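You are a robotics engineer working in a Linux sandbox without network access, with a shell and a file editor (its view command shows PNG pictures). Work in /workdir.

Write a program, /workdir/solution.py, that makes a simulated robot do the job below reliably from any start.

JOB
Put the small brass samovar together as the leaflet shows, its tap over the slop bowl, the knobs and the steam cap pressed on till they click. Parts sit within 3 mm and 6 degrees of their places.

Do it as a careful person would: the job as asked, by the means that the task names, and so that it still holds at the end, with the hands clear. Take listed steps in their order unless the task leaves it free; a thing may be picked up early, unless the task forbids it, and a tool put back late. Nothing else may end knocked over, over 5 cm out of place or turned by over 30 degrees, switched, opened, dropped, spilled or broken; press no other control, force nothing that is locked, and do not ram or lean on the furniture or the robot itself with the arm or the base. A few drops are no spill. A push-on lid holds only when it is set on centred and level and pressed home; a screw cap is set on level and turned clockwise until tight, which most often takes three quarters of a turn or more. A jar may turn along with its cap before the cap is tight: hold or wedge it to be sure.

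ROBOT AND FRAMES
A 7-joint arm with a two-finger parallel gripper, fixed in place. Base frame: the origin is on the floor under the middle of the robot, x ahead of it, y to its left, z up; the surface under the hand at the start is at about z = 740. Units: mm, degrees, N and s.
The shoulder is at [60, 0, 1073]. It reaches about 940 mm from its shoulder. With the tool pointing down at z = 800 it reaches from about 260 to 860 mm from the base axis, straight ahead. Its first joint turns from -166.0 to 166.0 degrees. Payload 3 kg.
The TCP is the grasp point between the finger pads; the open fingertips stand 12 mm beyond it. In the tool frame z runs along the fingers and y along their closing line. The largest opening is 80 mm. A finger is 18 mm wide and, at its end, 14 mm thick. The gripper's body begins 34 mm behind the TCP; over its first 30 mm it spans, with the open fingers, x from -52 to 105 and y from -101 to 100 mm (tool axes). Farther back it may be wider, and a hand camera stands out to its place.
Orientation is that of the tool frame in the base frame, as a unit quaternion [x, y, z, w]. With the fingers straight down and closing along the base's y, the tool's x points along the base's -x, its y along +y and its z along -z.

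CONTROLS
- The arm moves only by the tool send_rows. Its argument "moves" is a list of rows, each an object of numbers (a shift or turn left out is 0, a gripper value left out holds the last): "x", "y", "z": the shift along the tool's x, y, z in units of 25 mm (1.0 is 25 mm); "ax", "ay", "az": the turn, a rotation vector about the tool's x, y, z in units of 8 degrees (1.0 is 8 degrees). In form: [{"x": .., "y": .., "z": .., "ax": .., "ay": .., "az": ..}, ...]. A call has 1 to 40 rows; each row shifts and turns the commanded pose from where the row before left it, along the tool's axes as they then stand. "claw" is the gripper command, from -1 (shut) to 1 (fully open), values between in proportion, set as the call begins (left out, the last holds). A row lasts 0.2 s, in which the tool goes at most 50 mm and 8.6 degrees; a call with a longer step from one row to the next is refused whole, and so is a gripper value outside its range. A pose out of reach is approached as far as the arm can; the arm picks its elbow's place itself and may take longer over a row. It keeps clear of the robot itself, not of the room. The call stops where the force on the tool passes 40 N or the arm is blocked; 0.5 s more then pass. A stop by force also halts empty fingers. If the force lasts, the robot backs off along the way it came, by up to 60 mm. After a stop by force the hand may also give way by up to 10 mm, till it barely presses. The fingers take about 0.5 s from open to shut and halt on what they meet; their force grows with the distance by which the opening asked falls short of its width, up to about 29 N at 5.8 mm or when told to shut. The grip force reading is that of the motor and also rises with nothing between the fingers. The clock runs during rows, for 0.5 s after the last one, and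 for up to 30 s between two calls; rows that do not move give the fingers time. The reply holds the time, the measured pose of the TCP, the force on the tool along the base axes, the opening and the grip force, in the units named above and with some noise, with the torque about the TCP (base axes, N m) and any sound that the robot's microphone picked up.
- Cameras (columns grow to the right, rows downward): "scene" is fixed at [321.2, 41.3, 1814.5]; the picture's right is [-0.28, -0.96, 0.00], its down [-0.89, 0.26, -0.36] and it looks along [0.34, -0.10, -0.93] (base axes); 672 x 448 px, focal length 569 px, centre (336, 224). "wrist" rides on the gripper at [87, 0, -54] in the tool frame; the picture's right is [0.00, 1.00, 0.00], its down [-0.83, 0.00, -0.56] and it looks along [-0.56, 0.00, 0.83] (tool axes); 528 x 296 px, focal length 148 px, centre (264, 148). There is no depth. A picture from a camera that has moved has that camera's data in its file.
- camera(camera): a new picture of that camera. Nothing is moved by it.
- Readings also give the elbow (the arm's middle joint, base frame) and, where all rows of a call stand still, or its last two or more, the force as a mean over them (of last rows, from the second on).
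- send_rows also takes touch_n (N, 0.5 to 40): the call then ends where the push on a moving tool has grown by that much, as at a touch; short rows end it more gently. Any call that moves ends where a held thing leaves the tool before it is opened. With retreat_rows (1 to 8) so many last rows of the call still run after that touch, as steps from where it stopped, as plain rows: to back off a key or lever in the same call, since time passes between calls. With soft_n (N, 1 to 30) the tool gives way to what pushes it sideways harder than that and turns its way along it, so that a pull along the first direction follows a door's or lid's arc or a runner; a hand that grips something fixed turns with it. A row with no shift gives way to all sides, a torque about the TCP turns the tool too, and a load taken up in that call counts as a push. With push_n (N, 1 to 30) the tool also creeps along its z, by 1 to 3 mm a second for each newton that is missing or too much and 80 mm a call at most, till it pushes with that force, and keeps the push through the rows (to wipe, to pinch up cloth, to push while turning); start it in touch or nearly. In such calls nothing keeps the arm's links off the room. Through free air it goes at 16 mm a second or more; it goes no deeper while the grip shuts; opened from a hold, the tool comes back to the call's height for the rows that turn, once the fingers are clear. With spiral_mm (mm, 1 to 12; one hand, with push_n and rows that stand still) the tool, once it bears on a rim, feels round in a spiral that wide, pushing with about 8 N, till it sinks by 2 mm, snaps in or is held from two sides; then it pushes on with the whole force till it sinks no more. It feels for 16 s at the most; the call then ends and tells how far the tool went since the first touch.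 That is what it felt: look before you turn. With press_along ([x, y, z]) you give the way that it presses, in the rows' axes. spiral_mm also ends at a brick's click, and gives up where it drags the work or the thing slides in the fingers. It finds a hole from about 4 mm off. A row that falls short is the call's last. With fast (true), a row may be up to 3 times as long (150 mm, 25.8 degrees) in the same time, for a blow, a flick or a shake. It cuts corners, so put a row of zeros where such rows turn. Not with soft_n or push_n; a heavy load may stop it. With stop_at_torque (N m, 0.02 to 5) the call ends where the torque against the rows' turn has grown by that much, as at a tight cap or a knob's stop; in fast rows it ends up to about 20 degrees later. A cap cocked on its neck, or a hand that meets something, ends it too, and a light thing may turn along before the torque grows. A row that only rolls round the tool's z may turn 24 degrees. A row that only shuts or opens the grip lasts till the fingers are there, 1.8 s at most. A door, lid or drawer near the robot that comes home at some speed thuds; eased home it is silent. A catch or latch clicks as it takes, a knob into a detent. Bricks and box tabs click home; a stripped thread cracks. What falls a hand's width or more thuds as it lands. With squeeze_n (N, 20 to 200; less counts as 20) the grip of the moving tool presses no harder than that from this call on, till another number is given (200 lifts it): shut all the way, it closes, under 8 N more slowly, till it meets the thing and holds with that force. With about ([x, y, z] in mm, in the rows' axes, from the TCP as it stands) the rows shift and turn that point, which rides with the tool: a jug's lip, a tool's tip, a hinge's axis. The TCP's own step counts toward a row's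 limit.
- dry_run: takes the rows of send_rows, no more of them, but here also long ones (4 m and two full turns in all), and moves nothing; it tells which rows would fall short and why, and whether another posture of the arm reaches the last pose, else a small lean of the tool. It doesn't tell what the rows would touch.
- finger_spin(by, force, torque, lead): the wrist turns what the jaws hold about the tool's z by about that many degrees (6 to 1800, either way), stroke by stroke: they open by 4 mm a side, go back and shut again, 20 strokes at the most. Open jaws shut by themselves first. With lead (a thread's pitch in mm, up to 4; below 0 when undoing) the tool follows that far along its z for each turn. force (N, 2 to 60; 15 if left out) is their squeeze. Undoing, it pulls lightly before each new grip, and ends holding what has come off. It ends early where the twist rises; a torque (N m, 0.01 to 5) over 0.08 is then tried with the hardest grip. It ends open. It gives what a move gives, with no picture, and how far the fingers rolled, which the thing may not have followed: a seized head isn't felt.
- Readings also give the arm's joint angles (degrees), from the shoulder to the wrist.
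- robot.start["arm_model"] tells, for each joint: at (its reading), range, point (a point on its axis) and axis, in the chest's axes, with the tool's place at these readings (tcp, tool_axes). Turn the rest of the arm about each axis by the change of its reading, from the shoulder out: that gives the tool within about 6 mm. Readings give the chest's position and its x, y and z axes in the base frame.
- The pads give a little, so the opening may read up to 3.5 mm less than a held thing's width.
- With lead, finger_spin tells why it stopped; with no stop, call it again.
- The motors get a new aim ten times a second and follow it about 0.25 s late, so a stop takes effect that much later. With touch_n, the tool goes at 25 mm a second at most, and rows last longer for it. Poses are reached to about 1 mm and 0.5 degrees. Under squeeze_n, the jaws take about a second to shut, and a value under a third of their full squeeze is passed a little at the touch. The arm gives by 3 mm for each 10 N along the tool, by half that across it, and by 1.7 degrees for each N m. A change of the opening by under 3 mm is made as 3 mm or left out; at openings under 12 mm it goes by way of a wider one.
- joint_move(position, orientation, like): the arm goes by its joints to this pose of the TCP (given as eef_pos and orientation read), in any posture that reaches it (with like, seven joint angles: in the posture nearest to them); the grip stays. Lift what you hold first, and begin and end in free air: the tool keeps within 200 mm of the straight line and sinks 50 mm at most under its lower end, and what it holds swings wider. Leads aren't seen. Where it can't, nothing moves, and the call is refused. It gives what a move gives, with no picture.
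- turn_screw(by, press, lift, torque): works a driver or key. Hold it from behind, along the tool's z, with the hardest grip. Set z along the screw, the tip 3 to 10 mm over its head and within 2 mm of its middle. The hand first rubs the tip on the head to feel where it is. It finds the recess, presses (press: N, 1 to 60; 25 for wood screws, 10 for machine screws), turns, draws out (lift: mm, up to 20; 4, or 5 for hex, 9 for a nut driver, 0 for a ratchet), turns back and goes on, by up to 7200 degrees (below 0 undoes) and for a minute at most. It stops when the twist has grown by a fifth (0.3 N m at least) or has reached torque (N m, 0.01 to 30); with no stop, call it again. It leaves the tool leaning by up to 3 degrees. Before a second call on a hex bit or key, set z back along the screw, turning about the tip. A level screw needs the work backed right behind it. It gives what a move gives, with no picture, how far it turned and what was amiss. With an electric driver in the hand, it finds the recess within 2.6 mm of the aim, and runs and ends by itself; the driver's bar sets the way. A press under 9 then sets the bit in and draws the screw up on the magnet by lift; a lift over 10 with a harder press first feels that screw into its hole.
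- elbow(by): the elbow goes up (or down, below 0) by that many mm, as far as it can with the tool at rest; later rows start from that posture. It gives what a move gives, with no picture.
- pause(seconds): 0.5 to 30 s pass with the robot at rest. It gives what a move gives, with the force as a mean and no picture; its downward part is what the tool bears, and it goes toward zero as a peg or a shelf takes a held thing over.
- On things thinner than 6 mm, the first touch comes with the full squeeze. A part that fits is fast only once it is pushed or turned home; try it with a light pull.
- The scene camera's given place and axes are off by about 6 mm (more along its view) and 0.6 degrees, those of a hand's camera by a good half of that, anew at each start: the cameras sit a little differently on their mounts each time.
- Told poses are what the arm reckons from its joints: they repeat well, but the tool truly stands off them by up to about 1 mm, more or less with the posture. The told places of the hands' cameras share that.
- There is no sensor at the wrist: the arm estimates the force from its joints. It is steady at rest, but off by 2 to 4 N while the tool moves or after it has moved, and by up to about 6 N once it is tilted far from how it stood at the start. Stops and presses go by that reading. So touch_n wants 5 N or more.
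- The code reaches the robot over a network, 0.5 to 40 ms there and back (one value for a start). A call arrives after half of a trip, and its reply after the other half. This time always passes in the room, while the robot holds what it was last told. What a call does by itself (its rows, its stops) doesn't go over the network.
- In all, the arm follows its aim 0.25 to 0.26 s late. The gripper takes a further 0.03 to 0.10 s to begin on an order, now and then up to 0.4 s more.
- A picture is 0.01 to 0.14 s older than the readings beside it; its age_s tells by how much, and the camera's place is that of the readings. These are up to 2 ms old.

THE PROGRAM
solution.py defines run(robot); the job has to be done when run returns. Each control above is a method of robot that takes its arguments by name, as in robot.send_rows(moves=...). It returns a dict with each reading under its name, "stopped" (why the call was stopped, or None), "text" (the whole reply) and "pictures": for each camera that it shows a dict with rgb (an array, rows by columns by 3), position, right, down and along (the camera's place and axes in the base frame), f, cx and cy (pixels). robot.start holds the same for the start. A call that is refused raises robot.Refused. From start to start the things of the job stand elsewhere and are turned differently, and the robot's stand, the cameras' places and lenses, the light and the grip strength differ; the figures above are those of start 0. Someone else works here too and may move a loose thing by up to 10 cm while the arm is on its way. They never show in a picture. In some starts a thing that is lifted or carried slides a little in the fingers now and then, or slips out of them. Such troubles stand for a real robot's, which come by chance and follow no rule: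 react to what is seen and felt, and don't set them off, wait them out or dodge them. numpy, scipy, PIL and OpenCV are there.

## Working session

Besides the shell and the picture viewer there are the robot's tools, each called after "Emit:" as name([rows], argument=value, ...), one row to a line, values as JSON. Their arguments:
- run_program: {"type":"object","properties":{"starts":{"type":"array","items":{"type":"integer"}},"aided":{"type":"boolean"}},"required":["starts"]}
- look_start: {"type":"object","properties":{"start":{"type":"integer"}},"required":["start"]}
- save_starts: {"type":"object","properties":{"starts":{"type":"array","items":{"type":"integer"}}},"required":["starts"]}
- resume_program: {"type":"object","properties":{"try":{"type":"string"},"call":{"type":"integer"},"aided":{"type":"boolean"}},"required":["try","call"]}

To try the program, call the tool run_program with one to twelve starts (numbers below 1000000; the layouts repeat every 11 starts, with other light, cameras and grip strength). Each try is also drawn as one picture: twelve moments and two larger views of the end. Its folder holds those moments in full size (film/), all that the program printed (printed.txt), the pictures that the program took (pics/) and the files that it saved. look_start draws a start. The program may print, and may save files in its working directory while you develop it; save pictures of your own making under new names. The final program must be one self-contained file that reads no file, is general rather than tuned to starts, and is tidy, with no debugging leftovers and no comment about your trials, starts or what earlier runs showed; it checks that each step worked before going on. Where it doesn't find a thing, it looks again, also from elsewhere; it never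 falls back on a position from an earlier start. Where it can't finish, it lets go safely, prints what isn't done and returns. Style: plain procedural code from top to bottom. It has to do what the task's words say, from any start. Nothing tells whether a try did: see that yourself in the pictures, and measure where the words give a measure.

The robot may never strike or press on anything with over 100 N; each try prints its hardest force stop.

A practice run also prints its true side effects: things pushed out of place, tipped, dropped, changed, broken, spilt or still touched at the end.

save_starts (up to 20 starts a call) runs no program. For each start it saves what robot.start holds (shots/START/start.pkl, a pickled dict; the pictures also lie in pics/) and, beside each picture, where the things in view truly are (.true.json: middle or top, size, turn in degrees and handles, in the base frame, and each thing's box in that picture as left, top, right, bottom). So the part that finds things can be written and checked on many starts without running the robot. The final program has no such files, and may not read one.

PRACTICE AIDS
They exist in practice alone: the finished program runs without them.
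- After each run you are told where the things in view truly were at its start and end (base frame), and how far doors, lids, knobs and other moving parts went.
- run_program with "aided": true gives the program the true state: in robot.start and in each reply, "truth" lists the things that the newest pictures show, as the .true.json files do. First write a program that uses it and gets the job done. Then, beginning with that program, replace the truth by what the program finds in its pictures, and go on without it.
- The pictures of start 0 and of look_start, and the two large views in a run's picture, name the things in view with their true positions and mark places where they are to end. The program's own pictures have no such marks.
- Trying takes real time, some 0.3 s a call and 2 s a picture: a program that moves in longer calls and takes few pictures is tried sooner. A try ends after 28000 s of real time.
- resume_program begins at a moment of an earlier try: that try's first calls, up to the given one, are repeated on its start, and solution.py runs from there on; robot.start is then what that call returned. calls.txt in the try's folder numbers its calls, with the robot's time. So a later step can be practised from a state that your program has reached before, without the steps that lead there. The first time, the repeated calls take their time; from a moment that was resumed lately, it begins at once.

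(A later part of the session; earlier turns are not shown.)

```bash
cd /workdir && cat src/j_job.py
```

```text
# ---------------------------------------------------------------- setting a part in its seat

# Where a part is tried in turn, ahead of and to the left of its seat as the hand sees it.
TRIES = [(0, 0), (0, 0), (-1.3, 0), (1.3, 0), (-2.5, 0), (2.5, 0), (0, 1.3), (0, -1.3),
         (-1.4, 1.4), (-1.4, -1.4), (1.4, 1.4), (1.4, -1.4)]


def check_hold(view):
    """See how the held part lies in the fingers now. Tells whether it was seen there.
    One picture says little about distance, so a part that has slid is taken to have gone mostly along the fingers."""
    name, hand = held["name"], arm["hand"]
    motion, match = locate([view], [(name, world[name])], (4, 0, 13, 0, 0, 0), hand, obstacles())
    tilting, better = locate([view], [(name, world[name])], (4, 0, 13, 0, 14, 0), hand, obstacles())
    say('held', name, (inverse(hand) @ motion @ hand)[[0, 2], 3], 'match %.2f' % match, vec(inverse(hand) @ tilting @ hand)[[0, 2, 4]], '%.2f' % better)
    if better > max(match + 0.06, 0.38 if EXTENTS[name] < 60 else 0.25) and tilt_of(tilting) > 3 + 60 / EXTENTS[name]:
        say('TILTED')
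        motion, match = tilting, better
    shift, ray = (motion @ hand - hand)[:3, 3], unit((hand - view["camera"])[:3, 3])
    across = shift - ray * (shift @ ray)
    if np.linalg.norm(across) > 1.5:
        say('SLID')
        likely = shift - 0.8 * ray * (shift @ hand[:3, 0]) / (ray @ hand[:3, 0])
    else:
        likely = 0.5 * across + 0.1 * (shift - across)
    if match > 0.15:
        world[name] = pose(likely - shift) @ motion @ world[name]
        if name in ("body", "teapot"):
            turned = best_turn([view], name, world[name], obstacles(), range(-12, 13))
            say('turned in hand', vec(inverse(world[name]) @ turned)[5])
            world[name] = refine([view], name, turned, (0, 0, 0, 0, 0, 2), obstacles())[0]
        held["pose"] = inverse(hand) @ world[name]
    return match > 0.15


def follow_stand(views):
    """See where the samovar stands now, and give the match. One picture of the body's round outline can show
    no more than a large shift."""
    names, pivot = ["stand", "body"] if "body" in built else ["stand"], world["stand"]
    motion, match = locate(views, [(name, world[name]) for name in names], (5, 5, 0, 0, 0, 2.5), pivot, everything_but(*names))
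    say('stack', len(views), vec(inverse(pivot) @ motion @ pivot)[[0, 1, 5]], 'match %.2f' % match, ERR('stand', motion @ pivot))
    if match > 0.22 and apart(motion @ pivot, pivot) > 3.5:
        world.update((name, motion @ world[name]) for name in ("stand", *built))
    elif match > 0.22 and (len(views) > 1 or "body" not in built):
        world["stand"] = pose((motion @ pivot)[:3, 3], yaw_of(pivot) + yaw_of(motion) / 2)
    return match


def check_samovar(view, guide):
    """See where the samovar stands now, and the part of it that guides the next. Tells whether they were seen."""
    match = follow_stand([view])
    if guide == "stand":
        return match > 0.25
    where = world[guide]
    motion, close = locate([view], [(guide, where)], (3, 3, 0, 0, 0, 2 * (guide not in ROUND)), level(where), everything_but(guide))
    say('guide', guide, vec(inverse(where) @ motion @ where)[[0, 1, 5]], 'match %.2f' % close, ERR(guide, motion @ where))
    in_sight, whole = (len(visible_edges(view, guide, where, others)[0]) for others in (everything_but(guide), ()))
    say('  in sight %.2f' % (in_sight / whole))
    if close > 0.2 and in_sight > 0.3 * whole:
        world[guide] = motion @ where
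        if guide == "lid":
            follow_lid([view])
    return max(match, close) > 0.22


def press(robot, goal):
    """Press straight down, a little harder each time, till the part clicks; but only lightly while it may be on a rim."""
    for _ in range(14):
        short = arm["hand"][2, 3] - goal[2, 3]
        if arm["clicked"] or arm["push"] > (30 if short < 4.5 else 10) or short < -3:
            break
        move(robot, raised(arm["aim"], -2), step=2.1)
    say('pressed', arm["clicked"], arm["push"], (arm["hand"] - goal)[:3, 3])
    move(robot, at_height(arm["aim"], arm["hand"][2, 3]), step=2.5)


def wiggle(robot, centre):
    """Go round a tiny circle and back, which lets a part that bears on the chamfer of its pin slip over it."""
    angles = np.radians([*range(0, 361, 60), *range(300, -1, -60)])
    move(robot, centre, *(pose((1.3 * np.cos(a), 1.3 * np.sin(a), 0)) @ centre for a in angles), centre, step=3.0)


def lower(robot, name, entry):
    """Lower the held part into its seat at the entry pose, easing it towards the stand's axis once it is in.
    It stops just short of the bottom, for a push there would turn the parts below."""
    depth, goal = SEATS[name].depth, entry @ inverse(held["pose"])
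    move(robot, raised(goal, depth + 7), step=4.0)
    correct_aim(0.7)
    move(robot, raised(goal, depth + 2), step=4.0)
    if name in PRESSED:
        move(robot, raised(goal, 3), step=2.0, touch_n=8)
        if held and depth - 4 < arm["hand"][2, 3] - goal[2, 3] < depth - 0.7:
            say('WIGGLE from %.1f' % (arm["hand"][2, 3] - goal[2, 3]))
            wiggle(robot, raised(goal, depth - 7))
        if held and (arm["clicked"] or arm["hand"][2, 3] < goal[2, 3] + depth - 3):
            press(robot, goal)
        return arm["clicked"] or arm["hand"][2, 3] < goal[2, 3] + 3
    off_axis = (world["stand"] - entry)[:2, 3] * (SEATS[name].offset == (0, 0) and name != "ring")
    centred = pose((*off_axis * min(1, 0.9 / max(np.linalg.norm(off_axis), 0.1)), 1.4)) @ goal
    move(robot, raised(goal, max(depth - 5, 0)), centred, step=2.5, touch_n=8)
    return arm["hand"][2, 3] < goal[2, 3] + min(3.5, depth - 1.2)


def set_in(robot, name):
    """Carry the held part to its seat and set it in, a little to each side if it lands on the rim."""
    seat, spin = SEATS[name], pose(yaw=held["grip"].spin)
    for dx, dy in TRIES:
        hover = raised(seat_of(name) @ spin @ inverse(held["pose"]), seat.depth + 14)
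        if tilt_of(inverse(hover) @ arm["hand"]) > 30:
            travel(robot, hover, step=20.0)
        elif np.linalg.norm((hover - arm["hand"])[:2, 3]) > 12:
            move(robot, *route(hover), step=20.0, halts=False)
            raise_elbow(robot)
        else:
            move(robot, at_height(arm["aim"], hover[2, 3]), hover, step=6.0)
        if not held:
            return False
        view, aside = look(robot), level(hover)[:3, :3] @ (dx - 0.5 * (name in PRESSED), dy, 0)
        if apart(arm["hand"], hover) > 6 or not check_hold(view):
            continue
        if not check_samovar(view, seat.guide):
            find_again(robot, "stand")
        elif lower(robot, name, pose(aside) @ seat_of(name) @ spin) and held:
            say('lowered', (dx, dy), vec(inverse(seat_of(name)) @ world[name])[:3], arm["push"])
            return True
        say('SHORT', (dx, dy), vec(inverse(seat_of(name)) @ world[name])[:3], arm["push"])
        if not held:
            return False
    return False


def check_seat(robot, name, views):
    """See how a part sits in its seat, from more sides if it seems amiss, and look for it if it isn't there."""
    rough = where = world[name]
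    if name == "teapot" or name == "key" and len(views) > 1:
        where = best_turn(views, name, where, everything_but(name), range(-60, 61, 2))
    world[name], match = fit_standing(views, name, where, 2)
    if name == "lid":
        follow_lid(views)
    say('placed' if len(views) == 1 else 'review', name, vec(inverse(seat_of(name)) @ world[name]), 'match %.2f' % match, ERR(name, world[name]))
    if not (match > 0.18 and sits_well(name, world[name], 180) or inspect(robot, name, rough)):
        find_again(robot, name)


def put_in_place(robot, name):
    """Set the held part in its seat, let go and see how it sits."""
    if set_in(robot, name):
        let_go(robot)
        world[name] = level(world[name], seat_of(name)[2, 3])
        move(robot, at_height(arm["aim"], top_of(name, world[name]) + 45), step=12.0, claw=claw(50 if name in PRESSED else 80))
        if not arm["clicked"]:
            check_seat(robot, name, [look(robot)])
    elif held:
        say('WOULD NOT GO IN', name, P(world[name]))
        put_down(robot)
    else:
        say('DROPPED', name, name in world and P(world[name]))
        set_fingers(robot, 80)
        find_again(robot, name)


def press_home(robot, name):
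    """Press a part that sits on its pin home with the shut fingers. Tells whether it clicked."""
    top = top_of(name, world[name]) + 12
    on_top = pose((*world[name][:2, 3], top_of(name, seat_of(name)) + 12), bearing_of(world[name][:3, 3]))
    travel(robot, at_height(on_top, top + 25), claw=-1.0)
    move(robot, at_height(on_top, top + 6), step=4.0)
    move(robot, on_top, step=2.0, touch_n=8)
    press(robot, on_top)
    move(robot, at_height(arm["aim"], top + 40), step=6.0)
    set_fingers(robot, 80)
    return arm["clicked"]


# ---------------------------------------------------------------- the job

def install(robot, name):
    """Get a part into its place, from wherever it is or falls. Tells whether it sits there.
    A push fit that has come to lie on the samovar goes back to the table first, where its stance is plain to see."""
    arm["clicked"] = False
    for attempt in range(12):
        if abs(arm["joints"][2]) > 60 and travel(robot, pose(HOME)):
            usual_posture(robot)
        if name not in world and not find_again(robot, name):
            return False
        if name in PRESSED:
            on_pin = over_seat(name, world[name], 3) and tilt_of(world[name]) < 20 and top_of(name, world[name]) > TABLE + 160
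            if arm["clicked"] or on_pin and press_home(robot, name):
                world[name] = seat_of(name)
                return True
            if on_pin and not (inspect(robot, name, world[name]) or find_again(robot, name)):
                return False
        elif sits_well(name, world[name], ASKEW[name] if name in ASKEW and attempt < 4 else 4.5):
            return True
        if over_seat(name, world[name], 10): say('RESEAT', name)
        astray = name in PRESSED and top_of(name, world[name]) > TABLE + 50
        pick_up(robot, name)
        if held and (astray or held["grip"].spin is None):
            put_down(robot)
        elif held:
            put_in_place(robot, name)
    return False


def review(robot, name):
    """Look round a part that was set in its seat earlier, and put it right if it has been disturbed since."""
    if name not in built:
        return
    views = look_round(robot, name, middle_of(name, world[name])[:3, 3])
    if name == "key":
        views.append(look_from(robot, edge_on(world[name])))
    follow_stand(views)
    check_seat(robot, name, views)
    if name not in world or not sits_well(name, world[name]):
        say('AMISS', name)
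        built.remove(name)
        if install(robot, name):
            built.append(name)


def assemble(robot):
    usual_posture(robot)
    survey(robot)
    say('survey', vec(arm["mount"]), [name for name in MODELS if name not in world])
    if "stand" not in world and not find_again(robot, "stand"):
        return
    for name in SEATS:
        if not install(robot, name):
            return
        built.append(name)
        for earlier in REVIEWS.get(name, ()):
            review(robot, earlier)


def run(robot):
    arm["mount"] = np.eye(4)
    note(robot.start)
    try:
        assemble(robot)
    except robot.Refused as refusal:
        print("A call was refused:", refusal)
    if held:
        put_down(robot)
    if "backdrop" in room:
        travel(robot, pose(HOME), claw=1.0)
    if len(built) < len(SEATS):
        print("Not done:", ", ".join(name for name in SEATS if name not in built))
```

```bash
cd /workdir && cat src/h_look.py src/i_take.py
```

```text
# ---------------------------------------------------------------- the leaflet

# How a part is held: the height of the grasp over its foot, the opening before, in and after the hold, and the
# turns of the hand against the part that its shape allows. Body and ring are held from inside.
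Handling = namedtuple("Handling", "height before width after turns")
ANY = range(0, 360, 15)
HANDLING = {
    "ash cup": Handling(23, 56, 34.8, 48, ANY), "slop bowl": Handling(22, 78, 57, 70, ANY), "collar": Handling(38, 79, 58.5, 72, ANY),
    "grate": Handling(20, 32, 11.3, 18, ANY), "body": Handling(91, 56, 73.8, 60, ANY), "key": Handling(43, 46, 26.7, 38, (0, 180)),
    "tube": Handling(128, 60, 37.8, 50, ANY), "ring": Handling(23, 56, 72.6, 60, ANY),
    "lid": Handling(27, 62, 48, 58, [turn for turn in range(0, 360, 5) if 25 <= turn % 90 <= 65]),
    "steam cap": Handling(15, 36, 14.7, 24, ANY), "knob": Handling(19, 38, 17.3, 27, ANY), "second knob": Handling(19, 38, 17.3, 27, ANY),
    "crown": Handling(36, 79, 58, 72, ANY), "teapot": Handling(60, 66, 47, 62, (60, 75, 90, 105, 120, 240, 255, 270, 285, 300)),
    "sieve": Handling(43, 66, 44, 60, ANY), "china lid": Handling(28, 36, 13.6, 30, ANY)}

# Where a part goes, in the leaflet's order: the part that centres it, its place in that part's frame,
# the height of its foot over the table, and how deep it goes in.
Seat = namedtuple("Seat", "guide offset height depth")
SEATS = {
    "ash cup": Seat("stand", (0, 0), 16, 10), "slop bowl": Seat("stand", BOWL_RING, 4, 4),
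    "collar": Seat("stand", (0, 0), 16, 22), "grate": Seat("collar", (0, 0), 45, 15), "body": Seat("collar", (0, 0), 50, 18),
    "key": Seat("body", TAP, 76, 21), "tube": Seat("body", (0, 0), 53, 20), "ring": Seat("body", (0, 0), 139, 7),
    "lid": Seat("tube", (0, 0), 150, 40), "steam cap": Seat("lid", VENT, 161.5, 9), "knob": Seat("lid", PINS[0], 161.5, 10),
    "second knob": Seat("lid", PINS[1], 161.5, 10), "crown": Seat("lid", (0, 0), 176, 14),
    "teapot": Seat("crown", (0, 0), 206, 10), "sieve": Seat("teapot", (0, 0), 232, 30), "china lid": Seat("sieve", (0, 0), 265, 7)}
PRESSED = ("steam cap", "knob", "second knob")

# How far askew a part may sit before it is set in anew, and the steps after which earlier parts are looked at again.
ASKEW = {"body": 1.5, "key": 3.5, "lid": 2.2, "teapot": 3.0}
REVIEWS = {"second knob": ("key", "lid"), "china lid": ("slop bowl", "key", "teapot", "china lid")}


def top_of(name, where):
    return carry(where, SURFACES[name])[:, 2].max()


def seat_of(name):
    seat = SEATS[name]
    yaw = yaw_of(world["body" if name == "key" else "stand"])
    return pose((*carry(world[seat.guide], (*seat.offset, 0))[:2], TABLE + seat.height), yaw)


def sits_well(name, where, askew=4.5):
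    off = inverse(seat_of(name)) @ where
    turned = 0 if name in ROUND else abs(wrapped(yaw_of(off), 180 if name == "key" else 360))
    aside = min(np.hypot(*off[:2, 3]), np.linalg.norm(where[:2, 3] - carry(world["stand"], (*SEATS[name].offset, 0))[:2]))
    return aside < 3 and abs(off[2, 3]) < 2.8 and tilt_of(off) < 5 and turned < askew


def over_seat(name, where, within):
    return "stand" in world and SEATS[name].guide in world and apart(level(where, 0), level(seat_of(name), 0)) < within


# ---------------------------------------------------------------- looking for parts

LOOKOUTS = [(560, -280), (560, 0), (560, 280), (770, 280), (780, 0), (770, -280)]
OUTSKIRTS = [(620, -520), (400, -400), (380, -130), (380, 130), (400, 400), (620, 520)]


def survey(robot):
    """Look over the table, find how the camera sits on the hand, and find every part."""
    views = []
    for x, y in LOOKOUTS:
        move(robot, pose((x, y, TABLE + 230)), claw=1.0)
        views.append(look(robot))
    arm["mount"] = fit_mount(views, rough_mount(views[:3]))
    room["tint"] = table_tint(views[1])
    for view in views:
        add_colours(view, room["tint"])
    for least in (0.65, 0.55, 0.45):
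        wanted = [name for name in MODELS if name not in world and name != "key"]
        world.update(find_upright(views, wanted, everything_but(), least))
        if least == 0.65 or len(wanted) > 5:
            arm["mount"] = fit_mount(views, arm["mount"], everything_but("key block"))
    if "key block" in world:
        world["key"] = raised(world["key block"], 6)
    room["backdrop"] = find_backdrop(views)


def viewpoint(hand, heights):
    """The nearest hand pose to this one that is in reach and clear of everything."""
    hand = hand.copy()
    for _ in range(40):
        clear = raised(hand, max(0, 15 - clearance(heights, hand, hand_points(80))))
        if stretch(clear) < 700:
            break
        hand[:2, 3] *= 0.985
    return clear


def look_from(robot, hand):
    travel(robot, viewpoint(hand, height_map(obstacles(), 12)))
    raise_elbow(robot)
    return look(robot)


def look_round(robot, name, spot):
    """Close views of a part at a spot, from the three sides from which it is seen best."""
    heights, sides = height_map(obstacles(), 12), []
    for turn in range(-90, 151, 30):
        hand = viewpoint(pose(spot, bearing_of(spot) + turn) @ pose((20, 0, 25 + EXTENTS[name] / 2)), heights)
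        eye = {"camera": hand @ pose(CAMERA), "hand": None}
        sides.append((apart(hand, pose(spot)) + 300 * hidden(eye, np.array([spot]), everything_but(name))[0], turn, hand))
    three = min((three for three in combinations(sides, 3) if np.diff([turn for _, turn, _ in three]).min() >= 60),
                key=lambda three: sum(cost for cost, _, _ in three) - min(three[2][1] - three[0][1], 210) / 4)
    return [look_from(robot, hand) for _, _, hand in three]


def foot_first(name, where, last):
    """The pose of a part. The tube's ends look alike: its foot is the lower one, or the one nearer its last place."""
    if name != "tube":
        return where
    ends = [where, where @ pose((0, 0, top_of(name, np.eye(4))), 0, 180)]
    return min(ends, key=lambda end: (tilt_of(end) > 110, 0 if last is None else apart(end, last)))


def inspect(robot, name, rough, least=0.45):
    """Find how a part lies near a rough pose: on the table, on the samovar or in its seat. Tells whether it is there."""
    spot, others = middle_of(name, rough)[:3, 3], everything_but(name)
    world[name] = rough
    views = look_round(robot, name, spot)
    guesses = guesses_at(views, name, upright_stances(name) + tipped_stances(name, 20), spot, others)
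    if over_seat(name, rough, 60):
        guesses += [raised(seat_of(name), share * SEATS[name].depth) for share in (0, 0.5, 1)]
    score, where = best_fit(views, name, guesses, others)
    say('inspect', name, 'at', spot, '%.2f' % score, AXIS(where), TRUTH.get(NAMES[name]))
    if score > least:
        world[name] = foot_first(name, where, rough)
    return score > least


def search_for(robot, name, last, least):
    """Find a part that isn't where it was: look round its last place, then all over the table."""
    spots = [] if last is None else [last[:2, 3] + offset for offset in ((10, 0), (-40, 90), (-40, -90))]
    stances = upright_stances(name) + (tipped_stances(name, 60) if name in SEATS else [])
    views, inspected = [], []
    for count, (x, y) in enumerate(spots + LOOKOUTS + OUTSKIRTS):
        views = views[-3:] + [look_from(robot, pose((x, y, TABLE + 190), bearing_of((x, y)) / 2))]
        if count == 0:
            continue
        frees = [unexplained(view, everything_but()) for view in views]
        found = candidates(views, frees, name, stances, everything_but())
        say('search', name, [(round(float(s), 2), AXIS(w)) for s, w in found[:3]])
        if name not in SEATS and found and found[0][0] > least + 0.1:
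            world[name] = found[0][1]
            return True
        likely = [where for score, where in found[:3] if score > least - 0.15 and name in SEATS]
        if count == 2 and spots and name in SEATS and over_seat(name, last, 60):
            likely.append(seat_of(name))
        for where in likely:
            if all(apart(middle_of(name, where), place) > 25 for place in inspected):
                inspected.append(middle_of(name, where))
                if inspect(robot, name, foot_first(name, where, last), least):
                    return True
                del world[name]
    return False


def find_again(robot, name):
    """Search for a thing, a second time less strictly, and take what stands on it to have gone along."""
    in_block = "key" in world and "key block" in world and apart(world["key"], raised(world["key block"], 6)) < 10
    if in_block and name in ("key", "key block"):
        name, riders = "key block", ["key"]
    else:
        riders = list(built) if name == "stand" else []
    last = world.pop(name, None)
    riding = {rider: inverse(last) @ world.pop(rider) for rider in riders}
    found = any(search_for(robot, name, last, least) for least in (0.45, 0.33))
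    if riders:
        world.setdefault(name, last)
        world.update({rider: world[name] @ where for rider, where in riding.items()})
    return found


def gone_from(view):
    """The loose things at whose places a view shows the bare table."""
    gone = []
    for name, where in everything_but("key", *built):
        mask, inside = silhouette(view, name, where)
        seen = mask & view["clear"] & view["plain"]
        if inside * seen.sum() > 0.7 * mask.sum() > 40 and view["thing"][seen].mean() < 0.25:
            gone.append(name)
    return gone


def fit_standing(views, name, where, span):
    """A part's pose and match, taking it to stand as it is thought to unless the pictures clearly say otherwise."""
    others, pivot = everything_but(name), middle_of(name, where)
    turning = 4 * (name not in ROUND or tilt_of(where) > 10)
    motion, match = locate(views, [(name, where)], (span, span, 0, 0, 0, turning), pivot, others)
    where = motion @ where
    loose, better = refine(views, name, where, (2, 2, 2, 4, 4, turning), others, motion @ pivot, reach=4)
    say('  fit', name, 'match %.2f' % match, 'loose %.2f' % better, vec(inverse(where) @ loose))
    lifted = abs(loose - where)[2, 3] > (2.5 if where[2, 3] > TABLE + 1 else 4)
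    if better > match + 0.06 and (lifted or tilt_of(inverse(where) @ loose) > 3 + 60 / EXTENTS[name]):
        return loose, better
    return where @ pose(yaw=yaw_of(inverse(where) @ loose) * (better > match + 0.06)), match


def follow_lid(views):
    """See how the seated lid is turned now, by its pins and the parts that are pressed onto them."""
    riders = [(name, pose((*SEATS[name].offset, SEATS[name].height - SEATS["lid"].height))) for name in PRESSED if name in built]
    others, mounted = everything_but("lid", *dict(riders)), [("lid", np.eye(4)), *riders]
    loose = refine(views, "lid", world["lid"], (2, 2, 2, 0, 0, 0), others, reach=4)[0]
    loose = best_turn(views, "lid", loose, others, range(-14, 15), riders)
    motion, match = shift_onto_edges(views, [(name, loose @ place) for name, place in mounted], (1, 1, 1, 0, 0, 3), loose, others)
    where = world["lid"] @ pose(yaw=yaw_of(inverse(world["lid"]) @ motion @ loose))
    say('lid', vec(inverse(world["lid"]) @ where)[5].round(1), 'match %.2f' % match, ERR("lid", where))
    if match > 0.2:
        world.update((name, where @ place) for name, place in mounted)


def sight(views, name, span):
    """Fit a loose part, which may be off by a span, to close views. Tells whether it is there."""
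    others, where = everything_but(name), world[name]
    seated_lid = name == "lid" and over_seat(name, where, 5)
    if name not in ROUND and span > 2 and tilt_of(where) < 10 and not seated_lid:
        where = locate(views, [(name, where)], (span, span, 0, 0, 0, 0), level(where), others)[0] @ where
        where = best_turn(views, name, where, others, range(0, 180 if name == "key" else 360, 4))
    where, match = fit_standing(views, name, where, span)
    shape = overlap(views[-1], views[-1]["clear"], name, where)[0]
    say('sight', name, P(where), 'match %.2f shape %.2f' % (match, shape), ERR(name, where))
    if match < 0.2 or shape < 0.4:
        return False
    world[name] = where
    if seated_lid:
        follow_lid(views)
    return True


# ---------------------------------------------------------------- taking a part

# A grip: the hand's pose in the part's frame, the opening before, in and after the hold, and the turn about
# the vertical with which the part is then set in its seat (None if it has to be put down and taken anew).
Grip = namedtuple("Grip", "hold before width after spin")


def grasp_height(name, pitch):
    """How high over a standing part's foot the TCP is when a hand that leans so far holds it."""
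    return HANDLING[name].height - 12 + 12 * np.cos(np.radians(pitch)) + 9 * np.sin(np.radians(abs(pitch)))


def top_grips(name):
    """The grips on a part that stands, each with what it costs to set the part in its seat with it."""
    how, seat = HANDLING[name], seat_of(name)
    maps, points = seat_maps(name), hand_points(how.after)
    spins = ANY if name in ROUND else (0, 180) if name == "key" else (0,)
    for pitch in (0, 4, 8, 12, 16, 20, 24, 28, 32, 38, 44, 50, -8, -16, -24, -32, -40):
        height = grasp_height(name, pitch)
        placing = {turn: awkwardness(seat @ pose((0, 0, height + 2), turn, pitch), points, maps, SEATS[name].depth + 45)
                   for turn in {(turn + spin) % 360 for turn in how.turns for spin in spins}}
        for turn in how.turns:
            spin = min(spins, key=lambda spin: placing[(turn + spin) % 360])
            yield placing[(turn + spin) % 360], Grip(pose((0, 0, height), turn, pitch), *how[1:4], spin)


def seat_maps(name):
    return [height_map(everything_but(name, SEATS[name].guide), margin) for margin in (2, 10)]


def pad_contact(name, hold):
    """The width at which the pads take a part with this hold, and how far off their middle they touch it."""
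    x, y, z = carry(inverse(hold), SURFACES[name]).T
    on_pads = (abs(x) < 8) & (z > -11) & (z < 4) & (abs(y) < 30.5)
    half = abs(y[on_pads]).max(initial=0)
    if half < 5 or z.max() > 30 or ((abs(x) < 10) & (z > -13) & (abs(abs(y) - half - 4) < 3.2)).any():
        return 0, np.inf
    touching = on_pads & (abs(y) > half - 0.4)
    return 2 * half, np.hypot(x[touching].mean(), z[touching].mean() + 2)


def standing_pose(name, grip):
    """The hand's pose over the origin that rests a held part on the table, as nearly upright as the hand allows.
    Gives it with the tilt that the part is left with."""
    leans = np.arange(-88, 89, 2)
    heights = -lowest_points(carry(inverse(grip.hold), SURFACES[name]), leans)
    tilts = np.degrees(np.arccos(np.clip(lowest_points(grip.hold[None, 2, :3], leans), -1, 1)))
    tilts[heights + lowest_points(gripper_points(grip.after), leans) < 1] = np.inf
    best = np.argmin(tilts + abs(leans) / 100)
    return pose((0, 0, TABLE + heights[best]), 0, leans[best]), tilts[best]


def side_grips(name):
    """The grips across the axis of a tipped part, with the closing line level, each with what it costs to go on:
    the key is then put straight into the tap, and anything else is stood up on the table."""
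    where, maps = world[name], seat_maps(name)
    own, floor = height_map([(name, where)], 2), max(carry(where, SURFACES[name])[:, 2].min(), TABLE)
    direction = np.degrees(np.arctan2(where[1, 2], where[0, 2]))
    yaws = range(0, 360, 45) if tilt_of(where) > 172 else (direction, direction + 180)
    heights = np.arange(top_of(name, np.eye(4)) + 6, 32 if name == "key" else -8, -5 if name == "tube" else -2)
    for yaw, lean, height in product(yaws, range(-64, 33, 4), heights):
        hand = pose(carry(where, (0, 0, height)), yaw, lean)
        hand = raised(hand, max(0, floor + 1.5 - carry(hand, gripper_points(0))[:, 2].min()))
        width, off = pad_contact(name, inverse(where) @ hand)
        spare = 10 if name == "teapot" else 18
        if off > 9.5 or headroom(own, carry(hand, gripper_points(width + spare))) < 1:
            continue
        grip = Grip(inverse(where) @ hand, width + spare, width, width + 10, None)
        if name == "key":
            for spin in (0, 180):
                goal = raised(seat_of(name), 2) @ pose(yaw=spin) @ grip.hold
                yield (off / 4) ** 2 + awkwardness(goal, gripper_points(grip.after), maps, 60), grip._replace(spin=spin)
        else:
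            down, tilt = standing_pose(name, grip)
            unsteady = max(tilt - (5 if name == "tube" else 10), 0)
            yield (off / 4) ** 2 + tilt / 12 + unsteady / 4 + (tilt_of(down) ** 2 + lean ** 2) / 1500, grip


def fetching_grips(name):
    """The grips with which a standing part can at least be fetched from a far or tight spot; the ring by its wall."""
    how = HANDLING[name]
    for turn, pitch in product(how.turns, range(-60, 61, 4)):
        hold = pose((0, 0, grasp_height(name, pitch)), turn, pitch)
        yield 0.0, Grip(hold, how.before, how.width, how.after, None)
        for side in (-51.5, 51.5) if name == "ring" else ():
            yield 1.0, Grip(pose((0, 0, -7)) @ hold @ pose((0, side, 0)), 26, 6, 22, None)


def rescue_grips(name):
    """The grips from any side with which a tipped part can at least be moved out of a tight spot."""
    where = world[name]
    own, floor = height_map([(name, where)], 1), max(carry(where, SURFACES[name])[:, 2].min(), TABLE)
    direction = np.degrees(np.arctan2(where[1, 2], where[0, 2]))
    middle = carry(where, (0, 0, top_of(name, np.eye(4)) / 2))
    for square, lean, lift in product(range(0, 360, 90), range(-48, 49, 12), (0, 5)):
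        hand = pose(middle, direction + square, lean)
        hand = raised(hand, lift + max(0, floor + 1.5 - carry(hand, gripper_points(0))[:, 2].min()))
        width, off = pad_contact(name, inverse(where) @ hand)
        for skew, spare in product(range(-30, 31, 10), (8, 16)):
            askew = pose(hand[:3, 3], direction + square + skew, lean)
            before = pad_contact(name, inverse(where) @ askew)[0] + spare
            if off < 9.5 and before > width and headroom(own, carry(askew, gripper_points(before))) > 1:
                yield (off / 4) ** 2 + (skew / 12) ** 2 + 12 / spare, Grip(inverse(where) @ askew, before, width, width + 10, None)


def tipped(name):
    return tilt_of(world[name]) > 25


def plan(robot, name, grips):
    """The best of the grips, given with their costs, with which a part can be taken, or None."""
    where = world[name]
    beside = everything_but(name, SEATS[name].guide if over_seat(name, where, 12) else name)
    maps, options = [height_map(beside, margin) for margin in (4, 14)], []
    for cost, grip in grips:
        if cost < np.inf:
            options.append((cost + awkwardness(where @ grip.hold, gripper_points(grip.before), maps, 70), grip))
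    options = sorted((option for option in options if option[0] < np.inf), key=lambda option: option[0])
    say('plan', name, len(options), [('%.2f' % cost, P(where @ grip.hold), grip.spin, round(grip.width, 1)) for cost, grip in options[:1]])
    spread = [options[k][1] for k in (0, 1, 2, 4, 8, 15, 25, 40, 60, 90, 130, 200) if k < len(options)]
    return next((grip for grip in spread if in_reach(robot, where @ grip.hold)), None)


def edge_on(key):
    """The hand pose from which the key's bow is seen along its faces, which shows best how it is turned."""
    middle = bearing_of(key[:3, 3]) + 20
    return pose(carry(key, (0, 0, 38)), middle + wrapped(yaw_of(key) + 90 - middle, 180)) @ pose((40, 0, 45))


def pick_up(robot, name):
    """Take a part; whether that worked shows in held."""
    if tipped(name):
        grip = plan(robot, name, side_grips(name)) or plan(robot, name, rescue_grips(name))
    else:
        grip = plan(robot, name, top_grips(name)) or plan(robot, name, fetching_grips(name))
    if grip is None:
        find_again(robot, name)
        return
    over = max(top_of(name, world[name]) + 24 - (world[name] @ grip.hold)[2, 3], 24)
    above, planned = raised(world[name] @ grip.hold, over + 45), world[name]
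    views = [look_from(robot, edge_on(planned))] if name == "key" else []
    travel(robot, above, claw=claw(grip.before))
    raise_elbow(robot)
    views.append(look(robot))
    gone = gone_from(views[-1]) or ([] if sight(views, name, 6) else [name])
    if gone:
        say('GONE', gone)
        find_again(robot, gone[0])
        return
    if Rotation.from_matrix((inverse(planned) @ world[name])[:3, :3]).magnitude() > np.radians(8):
        return
    move(robot, raised(world[name] @ grip.hold, over), step=15.0)
    planned = world[name]
    if not sight([*views, look(robot)], name, 2) or apart(planned, world[name]) > 3:
        return
    goal = world[name] @ grip.hold
    move(robot, raised(goal, over - 6), step=6.0)
    move(robot, goal, step=4.0, touch_n=9)
    if arm["hand"][2, 3] < goal[2, 3] + 3:
        if set_fingers(robot, 80 if grip.before < grip.width else 0) and abs(arm["opening"] - grip.width) < 3.5:
            turning = name not in ROUND or tipped(name)
            where, match = refine([look(robot)], name, world[name], (1, 1, 0, 0, 0, turning), everything_but(name),
                                  middle_of(name, world[name]))
            held.update(name=name, pose=inverse(arm["hand"]) @ where, grip=grip._replace(width=arm["opening"]))
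            say('gripped', name, arm["opening"], 'match %.2f' % match, vec(held["pose"] @ grip.hold), ERR(name, where))
            move(robot, raised(arm["aim"], 25 if name == "key" else 8), step=6.0)
            if not held:
                find_again(robot, name)
            return
        say('MISSED', name, arm["opening"], grip.width)
        set_fingers(robot, grip.before)
    move(robot, raised(arm["aim"], over), step=10.0)
    find_again(robot, name)


def let_go(robot):
    """Open the fingers and lift them clear of the part."""
    name, opening = held["name"], held["grip"].after
    held.clear()
    set_fingers(robot, opening)
    sunk = top_of(name, world[name]) - carry(arm["hand"], gripper_points(opening))[:, 2].min()
    move(robot, at_height(arm["aim"], arm["hand"][2, 3] + max(sunk + 10, 10)), step=6.0)


def put_down(robot):
    """Stand the held part on a free spot of the table, as nearly upright as the hand allows, and see how it ends up."""
    name, points = held["name"], hand_points(held["grip"].after)
    down = standing_pose(name, held["grip"]._replace(hold=inverse(held["pose"])))[0]
    maps, options = [height_map(obstacles(), margin) for margin in (4, 14)], []
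    room_round = cv2.distanceTransform(np.uint8(maps[0] <= TABLE), cv2.DIST_L2, 5) * MAP_CELL
    for spot in product(range(440, 761, 40), range(-400, 401, 40)):
        cost = (np.linalg.norm(spot - arm["hand"][:2, 3]) + 6 * max(0, 140 - room_round[cells(np.array([spot]))][0])) / 150
        for yaw in range(0, 360, 30):
            hand = pose((*spot, 0), yaw) @ down
            options.append((cost + awkwardness(raised(hand, 3), points, maps, 70), hand))
    options = sorted((option for option in options if option[0] < np.inf), key=lambda option: option[0])
    goal = next((hand for _, hand in options[:240:12] if in_reach(robot, hand)), None)
    say('put down', name, goal is not None and (P(goal), 'tilt %.0f' % tilt_of(goal @ held["pose"])))
    if goal is not None:
        travel(robot, raised(goal, 20), step=20.0)
        if held and check_hold(look(robot)):
            goal = raised(goal, TABLE - carry(goal @ held["pose"], SURFACES[name])[:, 2].min())
    if held:
        move(robot, at_height(arm["aim"], TABLE + 12) if goal is None else raised(goal, -1.5), step=2.5, touch_n=6)
    if held:
        let_go(robot)
        travel(robot, pose((*world[name][:2, 3], top_of(name, world[name]) + 80), yaw_of(arm["hand"])), claw=1.0)
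        if inspect(robot, name, world[name]):
            return
    set_fingers(robot, 80)
    find_again(robot, name)
```

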